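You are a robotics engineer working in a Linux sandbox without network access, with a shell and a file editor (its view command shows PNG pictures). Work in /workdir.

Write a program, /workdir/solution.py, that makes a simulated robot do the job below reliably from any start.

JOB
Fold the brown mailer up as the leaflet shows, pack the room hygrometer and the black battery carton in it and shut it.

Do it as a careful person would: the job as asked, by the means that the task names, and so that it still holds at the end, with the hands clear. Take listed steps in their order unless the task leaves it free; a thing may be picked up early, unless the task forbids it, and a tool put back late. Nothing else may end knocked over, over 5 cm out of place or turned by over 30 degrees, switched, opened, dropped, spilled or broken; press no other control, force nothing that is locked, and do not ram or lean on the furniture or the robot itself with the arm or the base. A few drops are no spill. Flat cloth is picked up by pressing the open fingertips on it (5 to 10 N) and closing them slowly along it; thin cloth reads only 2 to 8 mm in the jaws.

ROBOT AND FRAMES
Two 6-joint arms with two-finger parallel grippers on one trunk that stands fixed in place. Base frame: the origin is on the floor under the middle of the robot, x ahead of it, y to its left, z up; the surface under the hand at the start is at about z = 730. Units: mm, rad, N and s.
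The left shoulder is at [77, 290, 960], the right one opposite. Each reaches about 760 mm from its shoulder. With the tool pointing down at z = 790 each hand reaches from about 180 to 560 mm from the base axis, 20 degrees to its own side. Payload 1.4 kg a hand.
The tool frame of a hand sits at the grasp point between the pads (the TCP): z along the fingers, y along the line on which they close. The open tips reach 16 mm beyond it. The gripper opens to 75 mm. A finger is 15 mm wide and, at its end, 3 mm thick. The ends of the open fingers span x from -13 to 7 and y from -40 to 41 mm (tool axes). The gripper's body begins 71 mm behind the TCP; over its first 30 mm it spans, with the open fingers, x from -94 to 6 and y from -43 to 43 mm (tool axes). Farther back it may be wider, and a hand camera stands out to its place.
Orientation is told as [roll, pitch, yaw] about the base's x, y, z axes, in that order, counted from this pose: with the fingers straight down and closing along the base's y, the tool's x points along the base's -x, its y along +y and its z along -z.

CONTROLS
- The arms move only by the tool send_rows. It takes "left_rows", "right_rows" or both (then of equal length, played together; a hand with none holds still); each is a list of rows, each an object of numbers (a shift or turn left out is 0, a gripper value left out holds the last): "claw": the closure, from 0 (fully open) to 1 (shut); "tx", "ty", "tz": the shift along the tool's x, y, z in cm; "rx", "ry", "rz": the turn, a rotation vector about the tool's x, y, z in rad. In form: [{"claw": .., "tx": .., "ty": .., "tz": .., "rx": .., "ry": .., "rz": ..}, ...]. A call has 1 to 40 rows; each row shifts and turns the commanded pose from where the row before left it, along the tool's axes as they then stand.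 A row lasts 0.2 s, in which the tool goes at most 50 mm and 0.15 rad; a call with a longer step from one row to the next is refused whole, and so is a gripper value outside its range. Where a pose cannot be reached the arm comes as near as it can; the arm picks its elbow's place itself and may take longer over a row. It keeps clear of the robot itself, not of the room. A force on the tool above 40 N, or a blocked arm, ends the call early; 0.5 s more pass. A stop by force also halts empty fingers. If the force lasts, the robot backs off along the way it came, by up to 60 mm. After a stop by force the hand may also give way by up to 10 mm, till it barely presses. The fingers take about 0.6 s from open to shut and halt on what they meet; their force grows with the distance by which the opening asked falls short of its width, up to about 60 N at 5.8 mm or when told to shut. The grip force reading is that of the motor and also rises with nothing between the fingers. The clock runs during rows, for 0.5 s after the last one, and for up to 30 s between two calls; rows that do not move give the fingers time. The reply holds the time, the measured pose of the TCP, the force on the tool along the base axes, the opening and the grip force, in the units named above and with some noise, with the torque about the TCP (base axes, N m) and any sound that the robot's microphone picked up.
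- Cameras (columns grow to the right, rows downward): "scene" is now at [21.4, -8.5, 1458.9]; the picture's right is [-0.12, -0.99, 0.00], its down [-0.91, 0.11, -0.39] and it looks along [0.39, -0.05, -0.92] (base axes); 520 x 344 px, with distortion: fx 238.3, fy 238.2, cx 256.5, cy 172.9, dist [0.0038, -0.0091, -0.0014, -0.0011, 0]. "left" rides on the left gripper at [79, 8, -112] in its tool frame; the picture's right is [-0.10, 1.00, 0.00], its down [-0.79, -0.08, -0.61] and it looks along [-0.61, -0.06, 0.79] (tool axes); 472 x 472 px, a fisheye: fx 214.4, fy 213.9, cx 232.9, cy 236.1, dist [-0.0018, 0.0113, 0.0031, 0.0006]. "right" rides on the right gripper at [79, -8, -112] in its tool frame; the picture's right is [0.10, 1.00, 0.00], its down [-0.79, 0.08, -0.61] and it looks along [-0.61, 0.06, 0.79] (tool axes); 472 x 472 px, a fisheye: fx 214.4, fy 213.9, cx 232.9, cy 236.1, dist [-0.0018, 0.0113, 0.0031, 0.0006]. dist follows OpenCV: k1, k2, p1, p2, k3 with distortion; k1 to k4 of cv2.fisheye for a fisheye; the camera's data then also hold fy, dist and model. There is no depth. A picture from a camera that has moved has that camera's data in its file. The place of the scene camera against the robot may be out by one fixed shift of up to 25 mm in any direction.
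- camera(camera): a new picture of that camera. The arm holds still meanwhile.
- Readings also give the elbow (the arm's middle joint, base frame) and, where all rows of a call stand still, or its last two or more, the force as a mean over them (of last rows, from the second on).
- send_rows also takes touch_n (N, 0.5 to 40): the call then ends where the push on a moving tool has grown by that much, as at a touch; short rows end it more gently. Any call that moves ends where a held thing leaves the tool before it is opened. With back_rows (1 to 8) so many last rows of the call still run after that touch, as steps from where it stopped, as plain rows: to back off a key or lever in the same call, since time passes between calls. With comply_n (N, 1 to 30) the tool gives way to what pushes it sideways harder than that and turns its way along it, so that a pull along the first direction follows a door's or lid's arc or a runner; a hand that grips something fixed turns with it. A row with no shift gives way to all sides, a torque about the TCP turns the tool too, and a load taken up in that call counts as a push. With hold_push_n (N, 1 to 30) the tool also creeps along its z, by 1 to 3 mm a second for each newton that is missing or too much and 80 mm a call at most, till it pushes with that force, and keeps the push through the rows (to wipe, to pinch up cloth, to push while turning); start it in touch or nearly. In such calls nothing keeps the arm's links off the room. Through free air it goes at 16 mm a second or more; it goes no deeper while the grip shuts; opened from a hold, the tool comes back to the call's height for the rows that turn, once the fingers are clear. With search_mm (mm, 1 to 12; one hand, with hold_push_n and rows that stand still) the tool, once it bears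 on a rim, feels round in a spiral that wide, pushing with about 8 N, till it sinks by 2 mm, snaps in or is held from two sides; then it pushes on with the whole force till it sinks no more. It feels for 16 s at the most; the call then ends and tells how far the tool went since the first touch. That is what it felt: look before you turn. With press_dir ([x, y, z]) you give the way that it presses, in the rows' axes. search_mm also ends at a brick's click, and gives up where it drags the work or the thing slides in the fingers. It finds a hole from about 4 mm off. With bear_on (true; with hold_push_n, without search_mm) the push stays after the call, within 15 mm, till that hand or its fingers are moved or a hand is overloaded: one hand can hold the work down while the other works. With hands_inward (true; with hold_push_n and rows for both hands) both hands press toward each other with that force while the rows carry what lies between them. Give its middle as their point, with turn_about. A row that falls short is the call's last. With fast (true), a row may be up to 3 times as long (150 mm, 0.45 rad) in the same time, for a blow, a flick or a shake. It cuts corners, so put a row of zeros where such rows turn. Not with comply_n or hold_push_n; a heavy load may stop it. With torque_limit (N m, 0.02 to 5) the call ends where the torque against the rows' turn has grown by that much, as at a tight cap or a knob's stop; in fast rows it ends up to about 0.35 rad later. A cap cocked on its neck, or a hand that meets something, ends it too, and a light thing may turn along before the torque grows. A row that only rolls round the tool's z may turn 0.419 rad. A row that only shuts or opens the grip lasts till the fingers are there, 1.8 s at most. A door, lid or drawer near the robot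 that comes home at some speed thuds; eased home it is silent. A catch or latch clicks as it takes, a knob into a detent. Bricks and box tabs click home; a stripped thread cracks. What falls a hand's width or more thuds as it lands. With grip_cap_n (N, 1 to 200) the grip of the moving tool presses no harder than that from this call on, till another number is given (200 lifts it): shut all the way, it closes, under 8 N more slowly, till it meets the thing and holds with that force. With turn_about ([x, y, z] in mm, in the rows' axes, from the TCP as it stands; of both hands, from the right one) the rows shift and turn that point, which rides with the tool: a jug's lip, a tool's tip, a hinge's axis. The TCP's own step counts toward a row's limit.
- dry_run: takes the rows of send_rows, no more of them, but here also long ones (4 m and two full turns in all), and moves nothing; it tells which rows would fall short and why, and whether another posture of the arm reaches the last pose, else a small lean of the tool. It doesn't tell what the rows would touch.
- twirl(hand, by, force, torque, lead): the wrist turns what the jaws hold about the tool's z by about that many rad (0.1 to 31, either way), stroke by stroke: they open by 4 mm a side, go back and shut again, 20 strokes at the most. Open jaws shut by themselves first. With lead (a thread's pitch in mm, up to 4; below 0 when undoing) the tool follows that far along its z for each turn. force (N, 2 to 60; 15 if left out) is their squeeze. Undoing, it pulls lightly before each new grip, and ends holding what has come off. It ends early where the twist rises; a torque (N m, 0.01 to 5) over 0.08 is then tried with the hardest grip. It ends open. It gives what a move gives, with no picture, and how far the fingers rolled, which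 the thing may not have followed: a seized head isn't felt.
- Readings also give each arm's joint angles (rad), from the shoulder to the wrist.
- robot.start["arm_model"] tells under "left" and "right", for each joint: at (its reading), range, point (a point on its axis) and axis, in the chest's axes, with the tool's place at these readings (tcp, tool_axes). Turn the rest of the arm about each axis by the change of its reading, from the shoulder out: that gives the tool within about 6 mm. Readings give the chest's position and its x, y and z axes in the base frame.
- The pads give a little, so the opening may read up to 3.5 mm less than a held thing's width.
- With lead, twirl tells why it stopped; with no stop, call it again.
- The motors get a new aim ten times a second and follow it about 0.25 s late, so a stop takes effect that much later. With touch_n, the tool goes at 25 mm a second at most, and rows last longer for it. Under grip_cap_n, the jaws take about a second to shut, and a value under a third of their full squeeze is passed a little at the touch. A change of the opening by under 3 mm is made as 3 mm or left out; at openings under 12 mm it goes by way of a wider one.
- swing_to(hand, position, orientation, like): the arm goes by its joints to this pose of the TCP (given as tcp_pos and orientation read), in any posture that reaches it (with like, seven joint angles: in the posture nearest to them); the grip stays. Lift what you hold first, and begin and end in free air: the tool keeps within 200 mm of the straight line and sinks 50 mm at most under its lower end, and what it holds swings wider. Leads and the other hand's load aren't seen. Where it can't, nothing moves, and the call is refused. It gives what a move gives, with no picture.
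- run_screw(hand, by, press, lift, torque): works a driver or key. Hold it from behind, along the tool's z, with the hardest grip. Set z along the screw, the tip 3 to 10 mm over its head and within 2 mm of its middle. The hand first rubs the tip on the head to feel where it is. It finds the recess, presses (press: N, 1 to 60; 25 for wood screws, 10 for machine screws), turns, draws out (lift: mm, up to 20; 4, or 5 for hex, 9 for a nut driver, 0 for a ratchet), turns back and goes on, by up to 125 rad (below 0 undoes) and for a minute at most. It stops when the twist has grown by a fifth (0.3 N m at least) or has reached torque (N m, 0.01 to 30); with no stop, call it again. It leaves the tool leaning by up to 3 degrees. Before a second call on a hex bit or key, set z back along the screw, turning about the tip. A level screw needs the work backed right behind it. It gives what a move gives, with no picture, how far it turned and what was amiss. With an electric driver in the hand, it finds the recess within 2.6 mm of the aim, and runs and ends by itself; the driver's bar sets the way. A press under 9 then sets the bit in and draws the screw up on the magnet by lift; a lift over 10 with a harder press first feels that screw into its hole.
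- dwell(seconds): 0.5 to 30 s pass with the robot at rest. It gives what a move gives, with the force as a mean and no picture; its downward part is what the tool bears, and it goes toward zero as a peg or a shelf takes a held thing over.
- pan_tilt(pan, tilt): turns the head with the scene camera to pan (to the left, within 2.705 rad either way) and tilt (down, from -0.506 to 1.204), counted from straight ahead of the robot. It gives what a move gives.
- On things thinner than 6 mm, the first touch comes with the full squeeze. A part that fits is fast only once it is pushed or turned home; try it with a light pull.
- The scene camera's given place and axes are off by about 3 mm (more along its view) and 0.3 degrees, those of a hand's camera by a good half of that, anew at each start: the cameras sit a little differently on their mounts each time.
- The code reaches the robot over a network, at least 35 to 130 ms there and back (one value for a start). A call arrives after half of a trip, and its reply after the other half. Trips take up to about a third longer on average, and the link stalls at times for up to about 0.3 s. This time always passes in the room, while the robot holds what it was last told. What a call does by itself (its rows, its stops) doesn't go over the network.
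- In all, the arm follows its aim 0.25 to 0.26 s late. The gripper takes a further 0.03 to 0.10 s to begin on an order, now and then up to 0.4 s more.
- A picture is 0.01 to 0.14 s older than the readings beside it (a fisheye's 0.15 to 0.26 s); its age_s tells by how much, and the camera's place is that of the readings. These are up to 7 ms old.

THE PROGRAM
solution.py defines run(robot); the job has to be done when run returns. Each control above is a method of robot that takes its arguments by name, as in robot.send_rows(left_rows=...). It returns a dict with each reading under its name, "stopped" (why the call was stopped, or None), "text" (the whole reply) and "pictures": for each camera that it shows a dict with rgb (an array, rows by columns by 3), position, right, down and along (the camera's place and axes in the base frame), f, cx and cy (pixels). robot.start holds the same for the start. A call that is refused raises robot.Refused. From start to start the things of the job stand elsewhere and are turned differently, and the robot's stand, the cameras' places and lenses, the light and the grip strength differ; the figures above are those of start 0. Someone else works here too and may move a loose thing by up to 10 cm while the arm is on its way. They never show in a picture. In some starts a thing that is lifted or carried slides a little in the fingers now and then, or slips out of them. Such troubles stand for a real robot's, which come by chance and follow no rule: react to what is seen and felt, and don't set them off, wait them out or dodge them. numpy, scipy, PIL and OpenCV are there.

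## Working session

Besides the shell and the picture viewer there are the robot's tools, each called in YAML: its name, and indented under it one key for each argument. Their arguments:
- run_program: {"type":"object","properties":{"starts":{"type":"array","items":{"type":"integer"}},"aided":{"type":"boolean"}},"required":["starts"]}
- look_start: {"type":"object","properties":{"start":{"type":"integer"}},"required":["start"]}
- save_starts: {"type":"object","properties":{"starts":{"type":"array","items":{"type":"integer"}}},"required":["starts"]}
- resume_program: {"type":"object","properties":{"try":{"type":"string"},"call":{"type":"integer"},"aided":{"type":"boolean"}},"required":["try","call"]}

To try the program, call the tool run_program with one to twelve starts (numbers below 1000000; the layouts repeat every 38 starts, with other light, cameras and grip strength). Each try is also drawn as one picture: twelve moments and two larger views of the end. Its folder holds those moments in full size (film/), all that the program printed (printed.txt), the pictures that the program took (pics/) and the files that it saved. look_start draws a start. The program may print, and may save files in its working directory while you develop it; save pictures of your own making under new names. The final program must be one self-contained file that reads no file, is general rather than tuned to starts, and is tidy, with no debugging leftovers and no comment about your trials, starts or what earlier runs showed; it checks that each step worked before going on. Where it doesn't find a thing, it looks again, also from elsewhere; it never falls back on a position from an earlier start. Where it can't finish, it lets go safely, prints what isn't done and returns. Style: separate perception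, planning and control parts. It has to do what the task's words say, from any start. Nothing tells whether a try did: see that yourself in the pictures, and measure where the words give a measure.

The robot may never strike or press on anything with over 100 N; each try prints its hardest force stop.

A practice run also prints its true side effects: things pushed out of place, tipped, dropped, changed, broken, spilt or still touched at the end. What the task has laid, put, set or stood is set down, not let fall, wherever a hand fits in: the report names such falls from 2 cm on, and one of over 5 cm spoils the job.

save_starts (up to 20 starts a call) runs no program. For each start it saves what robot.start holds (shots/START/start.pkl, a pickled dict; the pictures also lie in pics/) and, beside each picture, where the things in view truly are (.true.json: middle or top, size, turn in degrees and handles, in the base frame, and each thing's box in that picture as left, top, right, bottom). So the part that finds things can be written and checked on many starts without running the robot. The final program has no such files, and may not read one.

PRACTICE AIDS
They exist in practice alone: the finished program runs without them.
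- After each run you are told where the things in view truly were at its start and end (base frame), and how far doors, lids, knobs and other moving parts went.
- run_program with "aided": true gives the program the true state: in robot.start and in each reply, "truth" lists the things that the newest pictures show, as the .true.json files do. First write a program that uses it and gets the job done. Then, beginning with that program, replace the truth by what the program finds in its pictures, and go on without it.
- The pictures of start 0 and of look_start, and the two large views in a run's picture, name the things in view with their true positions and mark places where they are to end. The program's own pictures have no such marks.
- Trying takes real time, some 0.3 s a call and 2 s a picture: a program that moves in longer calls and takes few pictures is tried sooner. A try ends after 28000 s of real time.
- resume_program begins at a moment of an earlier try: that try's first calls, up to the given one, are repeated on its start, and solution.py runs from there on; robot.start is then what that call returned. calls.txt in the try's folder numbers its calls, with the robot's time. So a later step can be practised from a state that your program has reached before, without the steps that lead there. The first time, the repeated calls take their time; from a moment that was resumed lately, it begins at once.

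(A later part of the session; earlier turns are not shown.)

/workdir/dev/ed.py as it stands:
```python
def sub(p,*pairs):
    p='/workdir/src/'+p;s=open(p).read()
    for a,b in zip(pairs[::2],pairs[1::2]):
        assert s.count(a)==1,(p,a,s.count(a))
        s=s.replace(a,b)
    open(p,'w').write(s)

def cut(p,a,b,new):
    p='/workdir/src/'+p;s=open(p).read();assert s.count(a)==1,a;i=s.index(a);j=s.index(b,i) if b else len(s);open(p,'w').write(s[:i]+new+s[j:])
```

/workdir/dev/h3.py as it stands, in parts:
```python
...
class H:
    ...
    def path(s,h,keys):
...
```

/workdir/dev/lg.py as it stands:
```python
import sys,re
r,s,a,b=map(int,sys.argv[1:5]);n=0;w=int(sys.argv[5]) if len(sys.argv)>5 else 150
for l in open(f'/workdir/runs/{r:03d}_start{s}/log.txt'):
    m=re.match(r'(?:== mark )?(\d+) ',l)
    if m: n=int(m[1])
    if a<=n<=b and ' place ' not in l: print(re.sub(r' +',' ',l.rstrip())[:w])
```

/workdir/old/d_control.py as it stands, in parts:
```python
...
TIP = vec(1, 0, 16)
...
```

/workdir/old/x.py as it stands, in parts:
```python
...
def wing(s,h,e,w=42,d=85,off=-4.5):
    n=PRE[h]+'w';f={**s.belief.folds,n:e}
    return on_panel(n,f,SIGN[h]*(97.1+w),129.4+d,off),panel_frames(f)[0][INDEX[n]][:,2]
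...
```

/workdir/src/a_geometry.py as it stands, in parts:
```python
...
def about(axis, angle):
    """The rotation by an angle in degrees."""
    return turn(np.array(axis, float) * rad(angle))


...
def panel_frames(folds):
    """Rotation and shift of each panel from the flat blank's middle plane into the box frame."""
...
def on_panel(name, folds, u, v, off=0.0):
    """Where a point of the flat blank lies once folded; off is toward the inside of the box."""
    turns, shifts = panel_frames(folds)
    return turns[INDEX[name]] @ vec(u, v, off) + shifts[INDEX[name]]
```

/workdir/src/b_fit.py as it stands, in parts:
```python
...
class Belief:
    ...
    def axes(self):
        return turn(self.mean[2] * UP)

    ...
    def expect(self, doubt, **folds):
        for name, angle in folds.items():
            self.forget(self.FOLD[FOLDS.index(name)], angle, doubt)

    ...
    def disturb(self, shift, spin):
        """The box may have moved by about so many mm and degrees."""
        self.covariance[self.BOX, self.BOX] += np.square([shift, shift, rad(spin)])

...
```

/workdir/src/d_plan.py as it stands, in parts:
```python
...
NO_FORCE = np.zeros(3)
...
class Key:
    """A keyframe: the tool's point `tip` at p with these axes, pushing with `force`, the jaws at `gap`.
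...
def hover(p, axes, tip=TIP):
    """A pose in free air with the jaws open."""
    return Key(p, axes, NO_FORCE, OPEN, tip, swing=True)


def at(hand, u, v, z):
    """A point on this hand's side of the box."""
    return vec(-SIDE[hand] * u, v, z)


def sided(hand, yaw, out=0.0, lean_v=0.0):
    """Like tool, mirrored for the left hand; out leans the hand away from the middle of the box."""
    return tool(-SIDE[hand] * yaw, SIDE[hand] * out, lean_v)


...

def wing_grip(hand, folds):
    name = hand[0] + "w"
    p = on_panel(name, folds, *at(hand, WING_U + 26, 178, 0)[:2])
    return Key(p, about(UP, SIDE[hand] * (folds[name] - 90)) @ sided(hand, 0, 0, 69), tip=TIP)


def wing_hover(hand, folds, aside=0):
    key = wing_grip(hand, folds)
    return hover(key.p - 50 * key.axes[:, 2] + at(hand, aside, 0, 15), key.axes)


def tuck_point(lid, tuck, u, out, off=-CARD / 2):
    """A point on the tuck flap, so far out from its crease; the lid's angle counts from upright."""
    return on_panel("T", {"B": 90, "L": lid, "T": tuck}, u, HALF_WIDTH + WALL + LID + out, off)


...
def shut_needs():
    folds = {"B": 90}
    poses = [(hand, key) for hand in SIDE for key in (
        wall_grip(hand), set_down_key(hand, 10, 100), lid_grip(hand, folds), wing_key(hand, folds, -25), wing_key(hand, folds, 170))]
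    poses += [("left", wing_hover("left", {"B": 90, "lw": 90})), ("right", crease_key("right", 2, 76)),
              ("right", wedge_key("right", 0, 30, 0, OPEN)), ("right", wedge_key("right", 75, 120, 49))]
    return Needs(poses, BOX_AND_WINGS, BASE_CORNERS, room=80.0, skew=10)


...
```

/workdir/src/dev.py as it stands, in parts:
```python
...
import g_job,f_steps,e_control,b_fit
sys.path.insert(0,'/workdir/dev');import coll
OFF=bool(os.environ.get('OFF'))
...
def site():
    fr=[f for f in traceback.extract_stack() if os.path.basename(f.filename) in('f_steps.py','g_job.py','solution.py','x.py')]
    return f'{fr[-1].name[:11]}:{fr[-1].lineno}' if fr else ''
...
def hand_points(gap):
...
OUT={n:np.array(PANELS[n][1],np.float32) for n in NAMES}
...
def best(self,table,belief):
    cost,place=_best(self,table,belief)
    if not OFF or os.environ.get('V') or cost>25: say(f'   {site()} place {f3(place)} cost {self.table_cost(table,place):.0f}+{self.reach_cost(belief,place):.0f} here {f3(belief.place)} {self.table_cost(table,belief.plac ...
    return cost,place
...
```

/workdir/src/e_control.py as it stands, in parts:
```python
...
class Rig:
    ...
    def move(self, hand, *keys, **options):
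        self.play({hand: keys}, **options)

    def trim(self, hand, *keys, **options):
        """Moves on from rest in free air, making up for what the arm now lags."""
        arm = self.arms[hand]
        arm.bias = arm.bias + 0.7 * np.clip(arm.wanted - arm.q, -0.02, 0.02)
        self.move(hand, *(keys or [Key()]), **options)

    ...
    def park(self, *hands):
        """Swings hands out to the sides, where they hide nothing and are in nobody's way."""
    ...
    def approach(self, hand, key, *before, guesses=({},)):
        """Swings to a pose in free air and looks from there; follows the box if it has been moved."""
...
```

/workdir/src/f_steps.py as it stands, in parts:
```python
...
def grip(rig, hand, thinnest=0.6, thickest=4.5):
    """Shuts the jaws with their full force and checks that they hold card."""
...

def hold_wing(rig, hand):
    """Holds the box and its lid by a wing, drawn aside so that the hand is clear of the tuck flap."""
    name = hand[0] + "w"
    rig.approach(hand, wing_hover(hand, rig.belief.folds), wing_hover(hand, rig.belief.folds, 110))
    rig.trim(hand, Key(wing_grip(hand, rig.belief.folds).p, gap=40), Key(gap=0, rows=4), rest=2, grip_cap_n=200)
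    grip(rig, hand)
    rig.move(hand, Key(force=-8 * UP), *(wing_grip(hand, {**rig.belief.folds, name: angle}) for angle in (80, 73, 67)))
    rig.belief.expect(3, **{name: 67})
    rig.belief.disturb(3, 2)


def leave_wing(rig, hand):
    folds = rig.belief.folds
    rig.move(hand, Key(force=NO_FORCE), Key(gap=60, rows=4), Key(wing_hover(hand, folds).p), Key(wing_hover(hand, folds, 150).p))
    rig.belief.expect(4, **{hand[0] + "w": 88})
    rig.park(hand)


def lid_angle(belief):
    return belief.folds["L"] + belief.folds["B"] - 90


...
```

```bash
cd /workdir; grep '!!\|EXC\|END\|mark' runs/090_*/log.txt | grep -v 'mark [0-9]*   ' | sed 's/runs.090_//;s/.log.txt//' | cut -c1-250
```

```text
start16:== mark 0 survey 0,0,0 t0
start16:== mark 3 raise_front 407,52,-199 t3
start16:== mark 80 set_front 374,20,-115 t130
start16:== mark 94 first_ears 373,19,-115 t160
start16:== mark 122 second_ears 390,12,-91 t213
start16:== mark 147 first_wall 391,11,-90 t266
start16:!! Trouble in rolling one side wall: the walls slipped in the grip ['first_wall:101', 'clamp_ears:344']
start16:== mark 193 first_wall 396,11,-88 t367
start16:== mark 261 second_wall 399,20,-92 t486
start16:== mark 289 pack_hygrometer 403,19,-92 t537
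start16:== mark 313 pack_carton 393,21,-91 t577
start16:== mark 337 fold_wings 389,21,-92 t616
start16:== mark 362 shut 400,20,-90 t683
start16:!! Trouble in shutting the lid: the lid does not go down ['shut:156', 'close_lid:597']
start16:== mark 403 shut 317,27,-88 t793
start16:!! Trouble in shutting the lid: a pose was out of reach ['shut:152', 'hold_wing:531', 'approach:259', 'move:189']
start16:== mark 416 shut 318,26,-88 t822
start16:!! Trouble in shutting the lid: a pose was out of reach ['shut:152', 'hold_wing:531', 'approach:259', 'move:189']
start16:== mark 429 shut 318,26,-87 t851
start16:!! Trouble in shutting the lid: a pose was out of reach ['shut:152', 'hold_wing:531', 'approach:259', 'move:189']
start16:!! Not done: shutting the lid 
start16:END 435 ro=90 rt=81 rfe=90 ri=99 rw=93 rbe=90 F=90 L=12 B=91 T=92 lw=75 lo=90 lbe=90 lfe=90 lt=95 li=84
start24:== mark 0 survey 0,0,0 t0
start24:== mark 3 raise_front 352,17,-87 t3
start24:== mark 114 set_front 401,24,-74 t178
start24:== mark 121 first_ears 398,25,-74 t193
start24:== mark 149 second_ears 408,23,-90 t246
start24:== mark 177 first_wall 396,39,-90 t304
start24:== mark 240 second_wall 405,32,-90 t432
start24:== mark 269 pack_hygrometer 408,28,-90 t484
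start24:== mark 293 pack_carton 400,31,-89 t524
start24:!! Trouble in packing the battery carton: the black battery carton is not where it was ['pack_carton:138', 'pack:131', 'pick:456']
start24:== mark 315 pack_carton 404,31,-89 t559
start24:== mark 339 fold_wings 396,30,-91 t594
start24:== mark 364 shut 411,28,-92 t662
start24:!! Trouble in shutting the lid: the lid does not go down ['shut:156', 'close_lid:597']
start24:== mark 405 shut 399,35,-93 t761
start24:!! Trouble in shutting the lid: the right hand missed its grip ['shut:153', 'crease_tuck:559', 'grip:19']
start24:== mark 435 shut 353,31,-97 t832
start24:!! Trouble in shutting the lid: the right hand missed its grip ['shut:153', 'crease_tuck:559', 'grip:19']
start24:== mark 467 shut 360,48,-106 t902
start24:!! Trouble in shutting the lid: the right hand missed its grip ['shut:153', 'crease_tuck:559', 'grip:19']
start24:!! Not done: shutting the lid 
start24:END 490 lt=94 lo=90 li=86 lfe=90 lbe=90 rfe=90 rt=81 ro=90 ri=99 rbe=90 F=89 B=90 lw=74 L=10 rw=89 T=91
start27:== mark 0 survey 0,0,0 t0
start27:== mark 3 raise_front 366,-1,-113 t3
start27:== mark 56 set_front 405,-33,-110 t104
start27:== mark 70 first_ears 403,-34,-110 t134
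start27:== mark 101 second_ears 364,-11,-89 t190
start27:== mark 126 first_wall 365,-9,-89 t243
start27:== mark 178 second_wall 374,-5,-86 t346
start27:== mark 208 pack_hygrometer 376,-7,-86 t400
start27:== mark 233 pack_carton 365,-5,-84 t443
start27:== mark 258 fold_wings 360,-7,-86 t487
start27:== mark 283 shut 375,-5,-86 t555
start27:!! Trouble in shutting the lid: the lid does not go down ['shut:156', 'close_lid:597']
start27:== mark 324 shut 286,-2,-83 t664
start27:!! Trouble in shutting the lid: a pose was out of reach ['shut:152', 'hold_wing:531', 'approach:259', 'move:189']
start27:== mark 337 shut 301,12,-82 t693
start27:!! Trouble in shutting the lid: a pose was out of reach ['shut:152', 'hold_wing:531', 'approach:259', 'move:189']
start27:== mark 350 shut 304,13,-81 t722
start27:!! Trouble in shutting the lid: a pose was out of reach ['shut:152', 'hold_wing:531', 'approach:259', 'move:189']
start27:!! Not done: shutting the lid 
start27:END 356 ro=90 rt=83 rfe=90 ri=96 rbe=90 F=90 B=91 lfe=90 rw=93 lo=90 L=12 lt=95 li=84 lbe=90 lw=75 T=93
start29:== mark 0 survey 0,0,0 t0
start29:== mark 3 raise_front 269,124,-63 t3
start29:!! Trouble in raising the front wall: a pose was out of reach ['raise_front:59', 'lay_out:38', 'drag:112', 'play:171']
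start29:== mark 52 raise_front 233,77,-82 t154
start29:!! Trouble in raising the front wall: a pose was out of reach ['raise_front:59', 'lay_out:38', 'drag:112', 'play:171']
start29:== mark 71 raise_front 231,79,-82 t203
start29:!! Trouble in raising the front wall: a pose was out of reach ['raise_front:59', 'lay_out:38', 'drag:112', 'play:171']
start29:== mark 90 raise_front 232,75,-82 t251
start29:!! Trouble in raising the front wall: a pose was out of reach ['raise_front:60', 'pinch_front:150', 'approach:259', 'move:189']
start29:!! Not done: raising the front wall; setting the front wall upright; folding the ears of one side; folding the ears of the other side; rolling one side wall; rolling the other side wall; packing the hygr 
start29:END 126 rfe=0 ro=0 rt=0 ri=0 F=0 lbe=0 rbe=0 lt=0 lo=0 lw=0 li=-0 B=0 lfe=0 L=-0 rw=0 T=0
```

```bash
cd /workdir; python3 dev/lg.py 90 16 362 400 170; echo; python3 dev/lg.py 90 24 378 402 170; echo; python3 dev/lg.py 90 27 297 321 170
```

```text
362 fold_wings:148 l -460,-132,238 e1,0,-2 F-2,3,2 g75 box3,0,1,y0
== mark 362 shut 400,20,-90 t683
363 hold_wing:531 l -91,-4,147 e2,-1,1 F-2,-2,0 g75 box3,0,1,y0
364 LOOK l q0.73 c5 n42 tip -86,-2,146 box6,1,1,y0 rfe~84(90) lw~99(94)
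365 hold_wing:532 l -93,43,111 e0,0,-2 F0,-3,1 g2/58 box5,2,2,y0 lw=92
366 hold_wing:534 l -107,42,109 e0,-3,-4 F2,3,4 g2/58 box4,3,1,y1 lw=65 [carton 52,-6,11,y-91]
== mark 366 crease_tuck 399,23,-90 t694
367 crease_tuck:557 r 93,66,250 e0,-1,-4 F0,0,-2 g75 box4,3,1,y1
368 LOOK r q0.71 c1 n40 tip 93,63,249 box3,1,1,y1 rfe~84(90)
369 crease_tuck:558 r 61,68,221 e1,1,-3 F2,-1,2 g2/57 box2,0,1,y1
370 crease_tuck:561 r 61,38,201 e1,1,1 F3,-1,3 g2/58 box-1,2,2,y1 T=79 [ometer -37,-10,13,y90]
371 crease_tuck:562 r 61,47,215 e1,0,-1 F2,-3,0 g2/58 box-2,0,2,y-0 T=43 [carton 47,-9,12,y-92]
372 let_go:24 r 112,15,253 e0,-1,1 F-1,2,1 g75 box-2,0,1,y-0 T=40
== mark 372 wedge_tuck 401,22,-90 t712
373 wedge_tuck:573 r 3,42,249 e3,1,-6 F2,-5,-2 g75 box-2,0,1,y-0
374 LOOK r q0.54 c2 n22 tip 6,44,248 box0,2,1,y-1 T~40(40) rfe~84(90)
375 wedge_tuck:575 r 2,44,230 e2,2,4 F-2,5,2 g75 box0,2,1,y-1 T=42
376 wedge_tuck:578 r 1,44,220 e1,6,-2 F0,7,3 g60 box0,2,1,y-1 T=50
377 wedge_tuck:578 r 1,37,213 e1,2,-4 F3,-4,0 g63 box0,2,1,y-1 T=61
378 wedge_tuck:578 r -1,31,208 e-1,1,-2 F3,-3,1 g69 box0,2,1,y-1 T=71
379 wedge_tuck:578 r -3,27,207 e-3,0,5 F0,0,5 g66 box0,2,1,y-1 T=74
380 wedge_tuck:578 r -3,29,199 e-3,2,5 F0,1,6 g59 box0,2,1,y-1 T=83
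381 wedge_tuck:578 r 0,19,185 e0,-9,-1 F0,-2,4 g51 box0,2,1,y-1 T=101
382 wedge_tuck:578 r 0,25,180 e0,-4,0 F3,-5,4 g45 box0,1,1,y-1 T=108
383 wedge_tuck:578 r 1,31,178 e1,-1,3 F2,-6,3 g38 box0,1,1,y-1 T=114
384 wedge_tuck:580 r 0,32,175 e0,0,0 F1,-2,6 g38 box0,1,1,y-1 T=119
385 leave_wing:541 l -279,5,145 e-3,1,-1 F1,-2,1 g60 box0,1,1,y-1 T=121 lw=74
386 leave_wing:543 l -459,-124,238 e0,1,-3 F2,-1,-2 g75 box0,1,1,y-1
== mark 386 close_lid 399,24,-89 t739
387 close_lid:587 r -12,-6,118 e-12,44,57 r11,6,-4 F2,6,13 g42/10 box-11,-26,2,y-2,t1 B=91 F=90 L=25 T=169 li=84 lt=96 [ometer -50,-36,14,y87,t1] [carton 38,-36,12,y-94,t
388 close_lid:590 r -12,13,121 e-12,35,29 r9,2,-2 F2,-1,10 g67 box-16,-32,2,y-1 L=13 T=101 [ometer -53,-40,13,y88]
389 close_lid:592 r -16,16,119 e-16,42,51 r11,4,-2 F5,-3,22 g67/2 box-16,-32,8,y-1,t5 B=89 L=23 [ometer -53,-38,20,y88,t5] [carton 35,-37,18,y-93,t5]
390 close_lid:593 r -13,13,109 e-13,39,41 r10,3,-2 F2,-3,26 g67/3 box-16,-31,10,y-1,t7 L=26
391 close_lid:595 r 0,-18,149 e0,4,-1 F0,0,-2 g73 box-4,-59,2,y1 B=91 L=12 T=92 [ometer -41,-67,13,y90] [carton 48,-63,12,y-90]
!! Trouble in shutting the lid: the lid does not go down ['shut:156', 'close_lid:597']
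392 close_lid:595 r 0,-18,149 e0,4,-1 F0,1,-2 g73 box-4,-59,2,y1
393 let_go:24 r 25,-30,201 e0,-1,-3 F0,-1,-2 g73 box-4,-59,2,y1
394 rise:40 r 21,-62,218 e-1,0,-3 F0,0,-1 g73 box-4,-59,2,y1
395 <lambda>:43 r 500,-139,238 e-1,-2,-3 F-3,-1,-1 g73 box-4,-59,2,y1 [spacer -524,179,13,y-1]
396 <lambda>:43 r 494,-140,229 e-7,-3,-11 F0,0,1 g73 box-4,-59,2,y1
397 LOOK s q0.32 BAD c1 n45 at 399,24,-89 box-4,-59,2,y1 L~-0(12) T~117(92) rfe~84(90) lt~85(95) li~100(84) lw~88(75)
397 LOOK s q0.75 c0 n33 s-14,-12,-14,18,21 at 307,26,-89 box0,33,2,y1 L~1(12) T~115(92) rfe~84(90) lt~85(95) li~100(84) lw~87(75)
398 overlook:62 l -105,-5,207 e6,0,-3 F-2,-2,0 g75 box0,33,2,y1
399 LOOK l q0.61 c10 n36 s11,12,-5,-7,0 tip -103,-14,207 box1,25,2,y1 L~7(12) T~120(92) rfe~84(90) lt~85(95) li~100(84) lw~86(75)
399 LOOK l q0.61 c2 n33 s18,5,6,6,13 tip -104,-14,207 box1,24,2,y0 L~7(12) T~122(92) rfe~84(90) lt~85(95) li~100(84) lw~86(75)
400 take_stock:80 l -456,-33,240 e-2,-2,0 F2,-2,-1 g75 box1,24,2,y0

378 wedge_tuck:578 r 1,45,223 e1,8,1 F-2,7,2 g60 box2,7,1,y-0
379 wedge_tuck:578 r 1,39,218 e1,5,0 F1,0,2 g63 box2,6,1,y-0 T=51 [ometer -37,-8,13,y92]
380 wedge_tuck:578 r 0,23,209 e0,-6,-1 F1,0,4 g69 box2,6,1,y-0 T=71
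381 wedge_tuck:578 r 0,24,206 e0,-2,3 F1,0,5 g66 box2,6,2,y-0 T=74
382 wedge_tuck:578 r 0,24,197 e0,-1,3 F1,0,6 g58 box2,6,1,y-0 T=85
383 wedge_tuck:578 r -4,21,187 e-4,-5,1 F0,-1,4 g51 box2,6,2,y-0 T=98
384 wedge_tuck:578 r -3,25,184 e-3,-3,4 F1,0,5 g45 box2,6,2,y-0 T=101
385 wedge_tuck:578 r -2,31,177 e-2,1,2 F2,-3,3 g38 box2,6,2,y-0 T=114
386 wedge_tuck:580 r -1,32,176 e-1,1,2 F2,-4,4 g38 box2,6,2,y-0
387 leave_wing:541 l -278,2,146 e-2,-1,-1 F1,-2,0 g60 box2,6,1,y-0 L=4 T=116 lw=74
388 leave_wing:543 l -440,-156,240 e1,-1,-1 F2,-2,-1 g75 box2,6,1,y-0
== mark 388 close_lid 411,35,-92 t717
389 close_lid:587 r -15,-11,116 e-15,38,55 r9,6,-4 F2,5,13 g42/10 box-9,-31,2,y-1 B=91 L=25 T=169 li=85 lt=96 [ometer -48,-42,13,y91] [carton 42,-38,12,y-179]
390 close_lid:590 r -9,10,119 e-9,31,27 r8,2,-2 F1,-1,8 g67 box-9,-33,2,y-1 L=14 T=97
391 close_lid:592 r -13,10,116 e-13,36,48 r10,3,-2 F4,-4,22 g67 box-9,-33,4,y-1,t2 B=89 L=21 T=99
392 close_lid:593 r -10,6,106 e-10,32,38 r9,3,-2 F3,-4,26 g67/3 box-9,-33,5,y-1,t3 [ometer -48,-43,17,y92,t3]
393 close_lid:595 r 0,-15,151 e0,7,1 F-1,1,-1 g73 box-5,-54,1,y-1 B=91 L=12 T=92 lt=94 [ometer -43,-64,13,y91] [carton 47,-60,11,y-179]
!! Trouble in shutting the lid: the lid does not go down ['shut:156', 'close_lid:597']
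394 close_lid:595 r 1,-15,151 e0,6,1 F0,0,-2 g73 box-5,-54,1,y-1
395 let_go:24 r 27,-31,202 e1,-1,-2 F-1,0,-2 g73 box-5,-55,1,y-1
396 rise:40 r 22,-63,219 e0,0,-2 F-1,-1,-1 g73 box-5,-55,1,y-1
397 <lambda>:43 r 515,-125,238 e-2,-1,-2 F-2,-2,-2 g73 box-5,-55,1,y-1 [spacer -570,144,13,y2]
398 <lambda>:43 r 506,-122,223 e-11,2,-17 r-4,2,0 F0,-1,0 g73 box-5,-55,1,y-1 [spacer -569,100,13,y2]
399 LOOK s q0.41 c1 n52 at 403,32,-94 box-6,-48,1,y1 L~8(11) T~117(92) lt~83(94) li~99(86) lw~88(75)
400 overlook:62 l -102,-112,209 e1,-2,-1 F-2,-2,-1 g75 box-6,-48,1,y1
401 LOOK l q0.48 c1 n30 s-3,-3,-3,7,2 tip -102,-108,209 box-5,-45,1,y0 L~31(11) T~119(92) lt~83(94) li~99(86) lw~90(75)
401 LOOK l q0.49 c1 n27 s6,-7,-1,0,-5 tip -102,-107,209 box-5,-44,1,y0 L~31(11) T~83(92) lt~83(94) li~99(86) lw~90(75)
402 take_stock:80 l -438,-157,239 e1,-2,-1 F2,-2,-3 g75 box-5,-44,1,y0

297 wedge_tuck:578 r 1,47,221 e1,6,-1 F0,5,3 g61 box-2,4,1,y-1 T=47
298 wedge_tuck:578 r 1,42,215 e1,4,-2 F3,-3,2 g64 box-2,4,1,y-1 T=56
299 wedge_tuck:578 r -1,36,210 e-1,3,-1 F2,-3,2 g67 box-2,3,1,y-1 T=66
300 wedge_tuck:578 r -4,31,207 e-4,0,4 F1,0,4 g64 box-2,3,1,y-1 T=73
301 wedge_tuck:578 r -2,30,198 e-2,0,3 F0,2,6 g58 box-2,3,1,y-1 T=84
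302 wedge_tuck:578 r 0,21,187 e0,-10,0 F0,1,4 g50 box-2,3,1,y-1 T=99
303 wedge_tuck:578 r 0,28,181 e0,-5,0 F2,-5,3 g45 box-2,3,1,y-1 T=107
304 wedge_tuck:578 r 1,34,178 e1,0,2 F1,-5,4 g37 box-2,3,1,y-1 T=114
305 wedge_tuck:580 r 0,34,175 e0,0,-1 F2,-4,3 g37 box-2,3,1,y-1 T=119
306 leave_wing:541 l -278,1,144 e-3,-2,-3 F2,1,-1 g60 box-2,3,1,y-1 lw=74 CLEAR 31,59,1
307 leave_wing:543 l -491,-63,239 e1,1,-2 F2,-2,-1 g75 box-2,3,1,y-1 L=2
== mark 307 close_lid 373,-4,-85 t610
308 close_lid:587 r -17,-6,122 e-17,43,61 r12,7,-3 F2,6,14 g42/11 box-18,-23,2,y-4 B=91 L=25 T=170 li=84 lt=96 lw=76 [ometer -53,-28,13,y-95] [carton 30,-32,12,y-93]
309 close_lid:590 r -12,14,121 e-12,36,29 r9,3,-2 F1,-1,8 g66 box-18,-32,2,y-2 L=14 T=97 [ometer -53,-40,13,y-93] [carton 30,-42,12,y-91]
310 close_lid:592 r -14,18,118 e-14,44,50 r11,4,-2 F5,-3,22 g66/2 box-18,-32,9,y-2,t7 B=89 L=26 T=100 [ometer -53,-38,22,y-93,t7] [carton 31,-40,20,y-91,t7]
311 close_lid:593 r -11,14,110 e-11,40,42 r10,3,-2 F4,-3,26 g66/2 box-18,-32,9,y-2,t7 T=102
312 close_lid:595 r -1,-16,152 e-1,6,2 F-1,-1,-1 g74 box-11,-57,2,y3 B=91 L=13 T=93 [ometer -44,-66,13,y-88] [carton 38,-60,12,y-85]
!! Trouble in shutting the lid: the lid does not go down ['shut:156', 'close_lid:597']
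313 close_lid:595 r -1,-16,152 e-1,6,2 F0,1,-2 g74 box-11,-57,2,y3
314 let_go:24 r 26,-30,203 e1,0,-1 F-1,0,-1 g73 box-10,-58,2,y3
315 rise:40 r 22,-62,220 e0,1,-1 F-1,0,-3 g73 box-10,-58,2,y3
316 <lambda>:43 r 464,-142,239 e-1,0,-1 F-1,-3,-2 g73 box-10,-58,2,y3 [spacer -640,202,13,y-5]
317 <lambda>:43 r 461,-140,227 e-4,1,-13 F1,0,1 g73 box-10,-58,2,y3
318 LOOK s q0.26 BAD c1 n47 at 373,-4,-85 box-10,-58,2,y3 L~-2(12) T~117(93) lt~85(95) li~99(84) lw~88(75)
318 LOOK s q0.61 c0 n28 s-15,-17,-16,4,7 at 280,-2,-84 box0,34,2,y2 L~1(12) T~115(93) lt~85(95) li~99(84) lw~88(75)
319 overlook:62 l -106,29,208 e2,-3,-2 F-2,-2,0 g75 box0,34,2,y2
320 LOOK l q0.40 c1 n40 s-9,-8,-11,-1,-1 tip -105,28,208 box1,33,2,y1 L~41(12) T~116(93) lt~85(95) li~99(84) lw~87(75)
320 LOOK l q0.40 c0 n40 s0,-8,-13,-6,-5 tip -105,29,208 box1,33,2,y1 L~41(12) T~116(93) lt~85(95) li~99(84) lw~87(75)
321 take_stock:80 l -482,45,239 e-2,-3,-1 F2,-3,-3 g75 box1,33,2,y1
```

```bash
cd /workdir; ls -d runs/08[3-9]*; for d in $(ls -d runs/08[3-9]*); do if grep -q leave_wing $d/log.txt; then echo $d; grep -A14 -B1 'swing_wing' $d/log.txt | grep -v 'wedge_tuck:\|mark' | cut -c1-150 | tail -24; fi; done
```

```text
runs/083_start2
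runs/084_start16
runs/085_start16
runs/086_start2
runs/087_start16
runs/088_start2
runs/089_start24
runs/086_start2
253 hold_wing:535 l -95,43,107 e1,-2,-6 F-1,-3,11 g2/53 box-3,0,2,y-0   
254 swing_wing:525 l -111,47,109 e1,-3,-5 F4,3,4 g2/53 box-3,0,1,y-0 B=90 lw=54  
255 crease_tuck:557 r 93,72,253 e-1,1,-1 F1,1,0 g75 box-3,0,1,y-0   
256 LOOK r q0.78 c2 n34 tip 94,71,252 box-2,-1,1,y0  rt~78(82) ri~92(97)
257 crease_tuck:558 r 61,66,221 e1,-2,-3 F2,1,1 g2/53 box-2,-2,2,y0   
258 crease_tuck:562 r 61,38,201 e1,-4,0 F1,-1,3 g2/53 box-3,-2,1,y0 T=76 [carton 37,-11,11,y90]  
259 crease_tuck:563 r 61,49,216 e1,-3,-1 F1,-3,0 g2/53 box-3,-1,2,y0 T=41  
260 let_go:24 r 113,18,251 e1,-3,-2 F0,2,-2 g75 box-3,-2,2,y0 T=39  
262 LOOK r q0.77 c2 n16 tip 1,45,251 box-2,-1,1,y-0  L~4(0) T~39(39) rt~78(82) ri~92(97)
--
274 swing_wing:525 l -94,40,107 e3,0,-3 F-2,-1,8 g2/54 box-7,-8,2,y-4 lw=93 [ometer -53,-12,13,y88]  
275 leave_wing:542 l -250,-9,144 e-3,-5,-5 F3,2,0 g40 box-7,-8,2,y-4 L=-2 T=32  
276 leave_wing:543 l -559,-126,240 e-1,-1,-1 F2,-3,-1 g75 box-9,-6,2,y-6  [carton 29,-19,12,y85]  
277 close_lid:589 r -18,-39,82 e-18,10,21 r4,3,2 F0,-2,8 g42/8 box-23,0,1,y-4 L=56 T=41 [ometer -69,-1,13,y87] [carton 17,-11,11,y86]  
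278 close_lid:592 r -16,-1,106 e-16,21,14 r5,4,0 F-1,-1,5 g67/2 box-25,9,1,y-4 L=59 T=-8 [ometer -71,9,13,y86] [carton 16,-1,11,y86]  
279 close_lid:594 r -16,-13,75 e-16,13,7 r3,4,1 F-1,0,6 g67/3 box-25,8,1,y-4 L=81 T=-45  
280 close_lid:595 r -11,-22,63 e-11,4,-5 F-2,3,8 g67/4 box-21,5,1,y-3 L=89 T=-52 [ometer -67,4,13,y88] [carton 20,-5,11,y88]  
281 close_lid:596 r -1,-26,143 e-1,-5,-7 F0,-1,-2 g75 box-20,4,1,y-2 L=51 T=-9  
282 LOOK r q0.51 c2 n38 s7,6,12,-4 tip -1,-34,143 box-21,-3,1,y-1  L~65(51) T~91(-9) ri~92(97)
EXC Trouble('the lid does not stay shut') ['run:6', 'shut:155']
runs/088_start2
253 hold_wing:538 l -95,43,106 e1,-2,-7 F0,-3,10 g2/53 box-3,0,3,y-0,t1 L=2  
254 swing_wing:528 l -111,46,108 e1,-3,-5 F4,3,3 g2/53 box-3,0,1,y-0 B=90 L=0 lw=54  
255 crease_tuck:560 r 93,74,255 e0,3,1 F0,1,-2 g75 box-3,0,1,y-0   
256 LOOK r q0.77 c2 n35 tip 95,73,255 box-2,-1,1,y-0  ri~92(97)
257 crease_tuck:561 r 60,67,220 e0,-1,-4 F1,1,1 g2/53 box-2,-2,2,y-0   
258 crease_tuck:564 r 61,36,200 e1,-2,-1 F-1,1,3 g2/53 box-2,-2,1,y-0 T=76  
259 crease_tuck:565 r 62,47,215 e2,-2,-2 F0,-3,0 g2/53 box-2,-2,2,y-0 T=42  
260 let_go:24 r 113,11,246 e1,-7,-6 F-1,0,-2 g75 box-2,-2,2,y-0 T=39  
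262 LOOK r q0.49 c1 n23 tip 1,42,254 box-2,-2,2,y-1  T~48(39) rt~78(82) ri~92(97)
--
273 swing_wing:528 l -95,43,107 e2,-3,-7 F-4,-4,8 g2/53 box4,8,2,y4,t1 L=2 T=122 lw=83 [ometer -42,-2,14,y95,t1] [carton 44,3,12,y94,t1]  
274 leave_wing:545 l -247,3,151 e0,0,-1 F2,2,0 g40 box8,12,1,y3 T=124 lw=81 [ometer -37,1,13,y94] [carton 48,5,11,y93]  
275 leave_wing:546 l -559,-119,241 e0,3,0 F2,-2,-2 g73 box8,12,1,y3   
276 close_lid:590 r 0,-52,60 e0,-2,-1 F-1,0,4 g41/3 box2,-11,1,y6 L=71 T=133 li=88 lt=92 lw=89 [ometer -44,-24,13,y97] [carton 44,-16,11,y96]  
277 close_lid:593 r -1,-12,92 e-1,10,1 F1,-1,2 g65 box0,-7,1,y5 L=68 T=103 [ometer -46,-20,13,y96]  
278 close_lid:595 r -1,-20,66 e-1,6,-2 F0,1,5 g65 box0,-8,1,y5 L=88 T=92  
279 close_lid:596 r 2,-23,60 e2,3,-8 F1,1,13 g65 box0,-8,1,y5 L=91 T=89  
280 close_lid:597 r 0,-20,149 e0,2,-1 F0,0,-2 g75 box0,-8,1,y5   
281 LOOK r q0.86 c3 n30 s30,39,26,22 tip -2,-16,149 box0,-4,1,y-0  L~85(91) T~84(89) rt~78(82) ri~92(97) lt~83(92) li~99(88)
282 shut:156 l -567,-60,241 e1,3,1 F-2,3,1 g73 r 384,-182,238 e-1,-1,-1 F0,0,-3 g75 box0,-4,1,y-0  [spacer -601,239,13,y-7]  
END 282 ro=90 rt=82 ri=97 lfe=90 rfe=90 rbe=90 F=89 lo=90 B=91 lt=92 li=88 rw=93 lbe=90 L=91 lw=89 T=89
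```

```bash
cd /workdir; python3 dev/lg.py 82 2 249 262 170; cat > /tmp/w.py <<'EOF'
import os,sys;os.environ['OFF']='1';sys.path.insert(0,'/workdir/src')
from dev import *
import dev
def cl(p,R,gap,folds,names):
    P,L=hand_points(gap);W=p+P@R.T;T,S=panel_frames(folds);best=(99,'','')
    for n in names:
        k=INDEX[n];loc=(W-S[k])@T[k]
        for i in range(len(W)):
            d=np.hypot(max(0,-cv2.pointPolygonTest(OUT[n],(float(loc[i,0]),float(loc[i,1])),True)),loc[i,2])-1.4
            if d<best[0]: best=(round(d),L[i],n)
    return best
base=dict(F=90,B=90,lo=90,lt=90,li=90,ro=90,rt=90,ri=90,rw=93)
for out,along in ((26,178),(36,178),(30,168),(40,185)):
  for lean in (62,69,75):
    o=[]
    for w in (94,86,80,67):
        f={**base,'lw':w}
        p=on_panel('lw',f,-(WING_U+out),along);R=about(UP,w-90)@sided('left',0,0,lean)
        tcp=p-R@TIP
        o.append(f"{w}: T{min(cl(tcp,R,3,{**f,'T':t},['T']) for t in (60,76,90,105,122))[0]} W{cl(tcp,R,40,f,['lo','lt','li','F'])[0]}")
    print(out,along,lean,o)
EOF
python3 /tmp/w.py
```

```text
249 fold_wings:146 l -563,-123,240 e-2,-1,1 F0,0,-3 g75 box-3,-3,1,y-1
== mark 249 shut 407,-78,-88 t519
250 hold_wing:509 l -95,3,151 e1,2,0 F-3,-1,0 g75 box-3,-3,1,y-1
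251 LOOK l q0.80 c2 n31 tip -97,5,151 box-4,-2,1,y-0 rt~78(82) ri~92(97) lw~87(93)
252 hold_wing:510 l -98,47,111 e1,0,-2 F-2,-2,1 g2/53 box-4,-1,2,y-0 lw=90
253 hold_wing:512 l -97,45,107 e1,-2,-6 F1,-3,9 g2/53 box-4,-1,2,y-0 L=2
== mark 253 crease_tuck 406,-79,-89 t528
254 crease_tuck:532 r 94,69,248 e0,-3,-6 F-1,-3,-1 g75 box-4,-1,2,y-0
255 LOOK r q0.77 c2 n36 tip 95,70,248 box-3,0,2,y-0 rt~78(82) ri~92(97)
256 crease_tuck:533 r 60,69,226 e0,1,2 F1,1,0 g2/53 box-3,1,2,y-0
257 crease_tuck:537 r 61,48,218 e1,6,16 r0,4,-1 F1,-2,5 g12/53 box-4,5,2,y-0 T=52 [ometer -49,-2,14,y91] [carton 36,-4,12,y91] ['stopped in row 31 (right hand): the arm w
!! Trouble in shutting the lid: stopped in row 31 (right hand): the arm was blocked; the commanded pose is now the measured one ['shut:151', 'crease_tuck:537', 'move:178'
258 let_go:24 r 104,7,223 e-1,-2,-1 F0,2,0 g75 box-3,3,1,y-1 B=90 T=27
259 rise:40 r 101,6,247 e-1,0,2 F-2,1,-2 g75 box-3,3,1,y-1
260 <lambda>:43 r 399,-143,240 e1,1,0 F-2,-2,-2 g75 box-3,3,1,y-1
261 <lambda>:43 r 403,-145,232 e4,-1,-8 F1,-1,1 g75 box-3,3,1,y-1
262 let_go:24 l -98,-11,135 e-1,-3,-4 F2,2,-2 g75 box-3,3,1,y-1
26 178 62 ['94: T-1 W43', '86: T0 W44', '80: T0 W45', '67: T9 W44']
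26 178 69 ['94: T-1 W39', '86: T2 W40', '80: T5 W39', '67: T15 W44']
26 178 75 ['94: T4 W30', '86: T8 W31', '80: T10 W30', '67: T19 W44']
36 178 62 ['94: T1 W43', '86: T4 W44', '80: T7 W45', '67: T16 W43']
36 178 69 ['94: T6 W43', '86: T11 W44', '80: T14 W45', '67: T22 W43']
36 178 75 ['94: T12 W39', '86: T17 W40', '80: T20 W39', '67: T27 W43']
30 168 62 ['94: T1 W33', '86: T2 W34', '80: T4 W35', '67: T14 W34']
30 168 69 ['94: T7 W33', '86: T11 W34', '80: T13 W35', '67: T21 W34']
30 168 75 ['94: T13 W32', '86: T17 W34', '80: T19 W32', '67: T26 W34']
40 185 62 ['94: T3 W50', '86: T6 W51', '80: T9 W52', '67: T19 W50']
40 185 69 ['94: T9 W50', '86: T12 W51', '80: T15 W52', '67: T24 W50']
40 185 75 ['94: T13 W45', '86: T18 W46', '80: T21 W45', '67: T29 W50']
```

```bash
cd /workdir; cat > /tmp/e2.py <<'EOF'
import sys; sys.path.insert(0,'/workdir/dev')
from ed import sub, cut
cut('d_plan.py','def wing_grip(','def tuck_point','''def wing_grip(hand, folds):
    """The jaws on the low rim of a folded wing, where they are clear of the tuck flap."""
    name = hand[0] + "w"
    return Key(on_panel(name, {**folds, name: 90}, *at(hand, WING_U + 32, 172, 0)[:2]), sided(hand, 0, 0, 70), tip=TIP)


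def wing_hover(hand, folds, aside=0):
    key = wing_grip(hand, folds)
    return hover(key.p - 44 * key.axes[:, 2] + at(hand, aside, 0, 12), key.axes)


''')
sub('d_plan.py','wing_hover("left", {"B": 90, "lw": 90})','wing_hover("left", folds)')
cut('f_steps.py','def hold_wing(','def lid_angle','''def hold_wing(rig, hand):
    """Holds the box and its lid by a wing."""
    rig.approach(hand, wing_hover(hand, rig.belief.folds), wing_hover(hand, rig.belief.folds, 110))
    rig.trim(hand, Key(wing_grip(hand, rig.belief.folds).p, gap=40), Key(gap=0, rows=4), rest=2, grip_cap_n=200)
    grip(rig, hand)
    rig.move(hand, Key(force=-8 * UP))
    rig.belief.expect(3, **{hand[0] + "w": 91})
    rig.belief.disturb(3, 2)


def leave_wing(rig, hand):
    folds = rig.belief.folds
    rig.move(hand, Key(force=NO_FORCE), Key(gap=50, rows=4), Key(wing_hover(hand, folds).p), Key(wing_hover(hand, folds, 150).p))
    rig.park(hand)


''')
EOF
python3 /tmp/e2.py; grep ' place ' runs/090_start29/log.txt | head -12; python3 dev/lg.py 90 29 3 60 170
```

```text
   raise_front:56 place 310,120,-120 cost 0+14 here 269,124,-63 23+200 edge 108
   raise_front:56 place 330,-60,-75 cost 7+9 here 269,124,-63 0+408 edge 108
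   better_plac:20 place 310,120,-120 cost 0+14 here 269,124,-63 23+200 edge 108
   better_plac:20 place 310,100,-120 cost 0+12 here 253,86,-75 48+204 edge 108
   better_plac:20 place 310,100,-120 cost 0+12 here 242,89,-83 59+204 edge 108
   better_plac:20 place 310,100,-120 cost 0+12 here 231,82,-82 82+202 edge 108
   raise_front:56 place 310,100,-120 cost 0+12 here 233,77,-82 79+203 edge 108
   raise_front:56 place 340,-60,-80 cost 10+7 here 233,77,-82 39+183 edge 108
   better_plac:20 place 310,100,-120 cost 0+12 here 233,77,-82 79+203 edge 108
   raise_front:56 place 310,100,-120 cost 0+14 here 231,79,-82 83+202 edge 108
   raise_front:56 place 340,-60,-80 cost 10+7 here 231,79,-82 45+184 edge 108
   better_plac:20 place 310,100,-120 cost 0+14 here 231,79,-82 83+202 edge 108
3 LOOK s q0.69 c0 n143 s80,41,-36,-60 at 269,124,-63 box-5,8,1,y-1
== mark 3 raise_front 269,124,-63 t3
4 drag:105 l -93,48,73 e0,-1,0 F1,2,-1 g75 r 125,18,69 e-4,-5,-4 F0,0,1 g75 box-5,8,1,y-1
5 LOOK l q0.60 c0 n124 tip -91,42,74 box-2,4,1,y-0
6 LOOK r q0.48 c1 n118 tip 141,9,63 box1,3,1,y-0
7 drag:112 l -99,43,5 e-5,-6,2 F0,-1,14 g0/38 r 131,17,2 e2,-6,-1 F2,0,8 g0/41 box1,3,1,y-0
8 drag:118 l 15,73,5 e-4,0,1 F-6,-2,9 g0/38 r 172,-87,4 e-6,8,2 F-1,5,5 g0/41 box33,-32,1,y-11
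9 drag:118 l 18,70,5 e-4,1,0 F-4,2,7 g0/38 r 176,-88,4 e0,4,0 F-2,4,5 g0/40 box36,-33,1,y-11
10 drag:120 l 15,73,69 e-2,3,-1 F1,1,-2 g75 r 177,-89,70 e2,0,0 F-1,0,-2 g75 box36,-33,2,y-11
11 LOOK l q0.08 BAD c5 n129 tip -102,41,69 box-18,-27,2,y28
11 LOOK l q0.06 BAD c3 n130 tip -102,41,69 box-18,-27,2,y28
12 LOOK s q0.17 BAD c1 n62 at 278,61,-103 box-18,-27,2,y28
12 LOOK s q0.63 c2 n82 s-22,-27,-26,-29,-25 at 253,84,-75 box0,3,2,y-0
12 LOOK l q0.58 c0 n126 tip -39,101,68 box1,2,2,y-0
13 LOOK r q0.48 c1 n113 tip 151,-24,69 box1,3,2,y-0
14 drag:105 l -103,32,71 e-2,3,-2 F2,2,0 g75 r 124,44,72 e2,-3,-1 F1,-3,0 g75 box1,3,2,y-0 CLEAR 48,0,48
15 LOOK l q0.59 c1 n120 tip -104,31,70 box1,3,2,y-0
16 LOOK r q0.54 c0 n122 tip 124,44,73 box1,3,2,y-0
17 drag:112 l -106,28,4 e-5,-2,1 F-1,0,13 g0/43 r 124,43,2 e2,-4,0 F-1,-1,8 g0/42 box1,3,1,y-0
18 drag:118 l -54,159,4 e8,18,0 r4,-2,0 F-2,-3,1 g0/43 r 117,11,4 e-7,6,2 F0,4,4 g0/42 box-7,0,2,y-10
19 drag:118 l -58,142,3 e3,2,-1 F2,5,5 g0/43 r 123,9,4 e1,3,0 F-2,3,4 g0/42 box-6,-7,2,y-8
20 drag:120 l -61,142,69 e-3,0,-1 F0,0,-2 g75 r 124,9,69 e1,-1,-1 F1,0,-1 g75 box-5,-7,1,y-8
21 LOOK l q0.09 BAD c3 n138 tip -105,29,69 box33,-49,1,y32
21 LOOK l q0.10 BAD c3 n137 tip -105,29,69 box33,-49,1,y32
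22 LOOK s q0.15 BAD c0 n81 at 303,98,-115 box33,-49,1,y32
22 LOOK s q0.67 c2 n70 s-32,-35,-10,-34,-38 at 242,89,-83 box1,3,1,y-0
22 LOOK l q0.57 c0 n118 tip -77,142,70 box1,3,1,y0
23 LOOK r q0.50 c0 n126 tip 127,38,68 box1,3,1,y0
24 drag:105 l -106,16,71 e-2,-1,-2 F0,2,0 g75 r 115,60,71 e1,-2,-2 F2,-3,0 g75 box1,3,1,y0 CLEAR 41,-5,45
25 LOOK l q0.57 c1 n119 tip -107,15,70 box1,3,1,y0
26 LOOK r q0.54 c0 n118 tip 115,59,72 box1,3,1,y0
27 drag:112 l -109,12,4 e-4,-5,1 F-1,1,13 g0/38 r 117,58,3 e2,-4,0 F0,-1,9 g0/43 box1,3,1,y0
28 drag:118 l -79,166,5 e4,22,1 r4,-1,-1 F0,-3,1 g0/38 r 115,49,4 e-10,3,2 F1,1,2 g0/43 box0,-1,1,y-2
29 drag:118 l -80,142,3 e1,-1,-2 F1,5,4 g0/39 r 123,47,4 e-1,1,-1 F-3,2,4 g0/43 box6,-9,2,y1
30 drag:120 l -83,142,70 e-3,-1,0 F0,-1,-2 g75 r 123,44,69 e0,-3,-1 F0,1,-3 g75 box6,-9,1,y1
31 LOOK l q0.09 BAD c4 n135 tip -108,10,70 box54,-57,1,y38
31 LOOK l q0.11 BAD c3 n133 tip -108,10,70 box54,-57,1,y38
32 LOOK s q0.13 BAD c1 n75 at 310,100,-120 box54,-57,1,y38
32 LOOK s q0.65 c4 n69 s-35,-33,-13,-35,-32 at 231,82,-82 box0,3,1,y-0
32 LOOK l q0.55 c0 n113 tip -86,155,70 box0,3,1,y-0
33 LOOK r q0.54 c0 n118 tip 120,54,69 box1,3,1,y-0
34 drag:105 l -106,17,72 e-2,-2,-1 F1,2,-1 g75 r 115,58,72 e0,-3,-1 F2,-3,0 g75 box1,3,1,y-0 CLEAR 33,-1,43
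35 LOOK l q0.57 c1 n113 tip -107,16,72 box0,2,1,y-0
36 LOOK r q0.56 c0 n116 tip 115,59,73 box0,3,1,y-0
37 drag:112 l -109,13,4 e-5,-6,2 F0,-1,11 g0/43 r 118,55,3 e2,-6,0 F0,-1,10 g0/43 box0,3,1,y-0 CLEAR 0,51,31 ["left hand out of reach, approached as far as the arm can: r
!! Trouble in raising the front wall: a pose was out of reach ['raise_front:59', 'lay_out:38', 'drag:112', 'play:171']
38 let_go:24 l -126,8,57 e-2,1,-6 F0,0,-1 g75 box0,3,2,y-0
39 rise:40 l -127,6,102 e-3,-2,-8 F0,0,-2 g75 box0,3,2,y-0
40 <lambda>:43 l -391,90,233 e-3,-4,-7 F1,-3,-1 g75 box0,3,2,y-0
41 <lambda>:43 l -391,92,231 e-3,-2,-10 F0,-1,2 g75 box0,3,2,y-0
42 let_go:24 r 143,27,40 e12,-19,-20 r-4,-3,0 F-2,1,-1 g75 box5,4,2,y-0
43 rise:40 r 139,33,90 e8,-12,-20 r-4,-3,0 F0,-1,-2 g75 box5,4,2,y-0
44 <lambda>:43 r 562,-46,249 e0,-5,10 r-4,-3,0 F-1,1,-2 g75 box5,4,2,y-0 [mb nut -401,296,7,y-8]
45 <lambda>:43 r 557,-41,227 e-5,0,-13 F0,0,0 g75 box5,4,2,y-0
46 LOOK s q0.71 c0 n126 at 232,78,-82 box0,4,2,y-0 [spacer -532,320,13,y-8] [mb nut -463,306,7,y-8] F~0(0)
47 overlook:62 l -98,83,210 e1,0,0 F1,3,1 g75 box0,4,2,y-0
48 LOOK l q0.57 c1 n143 s63,63,62,54,56 tip -98,83,211 box0,4,2,y-0 F~2(0)
49 take_stock:80 l -391,94,239 e2,-2,0 F2,-3,-1 g75 box0,4,2,y-0 [spacer -538,277,13,y-8]
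50 overlook:62 r 115,51,210 e-4,0,0 F2,-3,-2 g75 box0,4,2,y-0 [spacer -544,234,13,y-8] [mb nut -403,298,7,y-8]
51 LOOK r q0.53 c1 n144 s49,49,47,42,39 tip 113,49,211 box0,3,2,y-0 F~-1(0)
52 take_stock:80 r 559,-46,240 e2,-2,0 F2,2,2 g75 box0,3,2,y-0 [spacer -538,276,13,y-8] [mb nut -463,306,7,y-8]
== mark 52 raise_front 233,77,-82 t154
53 drag:105 l -105,16,71 e-1,-2,-1 F1,1,-1 g75 r 115,59,70 e-1,-2,-2 F-1,0,1 g75 box0,3,2,y-0
54 LOOK l q0.58 c1 n112 tip -104,17,72 box0,3,2,y-0 F~2(0)
55 LOOK r q0.57 c0 n116 tip 116,58,71 box0,3,2,y-0
56 drag:112 l -107,12,5 e-3,-6,2 F-1,-1,16 g0/43 r 118,55,3 e2,-5,0 F0,0,11 g0/43 box0,3,1,y-0 CLEAR 1,54,31 ["left hand out of reach, approached as far as the arm can: r
!! Trouble in raising the front wall: a pose was out of reach ['raise_front:59', 'lay_out:38', 'drag:112', 'play:171']
57 let_go:24 l -125,9,58 e-3,1,-5 F0,1,-2 g74 box0,3,2,y-0
58 rise:40 l -128,5,104 e-6,-3,-6 F1,0,-1 g75 box0,3,2,y-0
59 <lambda>:43 l -395,95,232 e-2,0,-7 F1,-2,-1 g75 box0,3,2,y-0
60 <lambda>:43 l -394,94,227 e-1,-2,-13 F0,2,1 g75 box0,3,2,y-0
```

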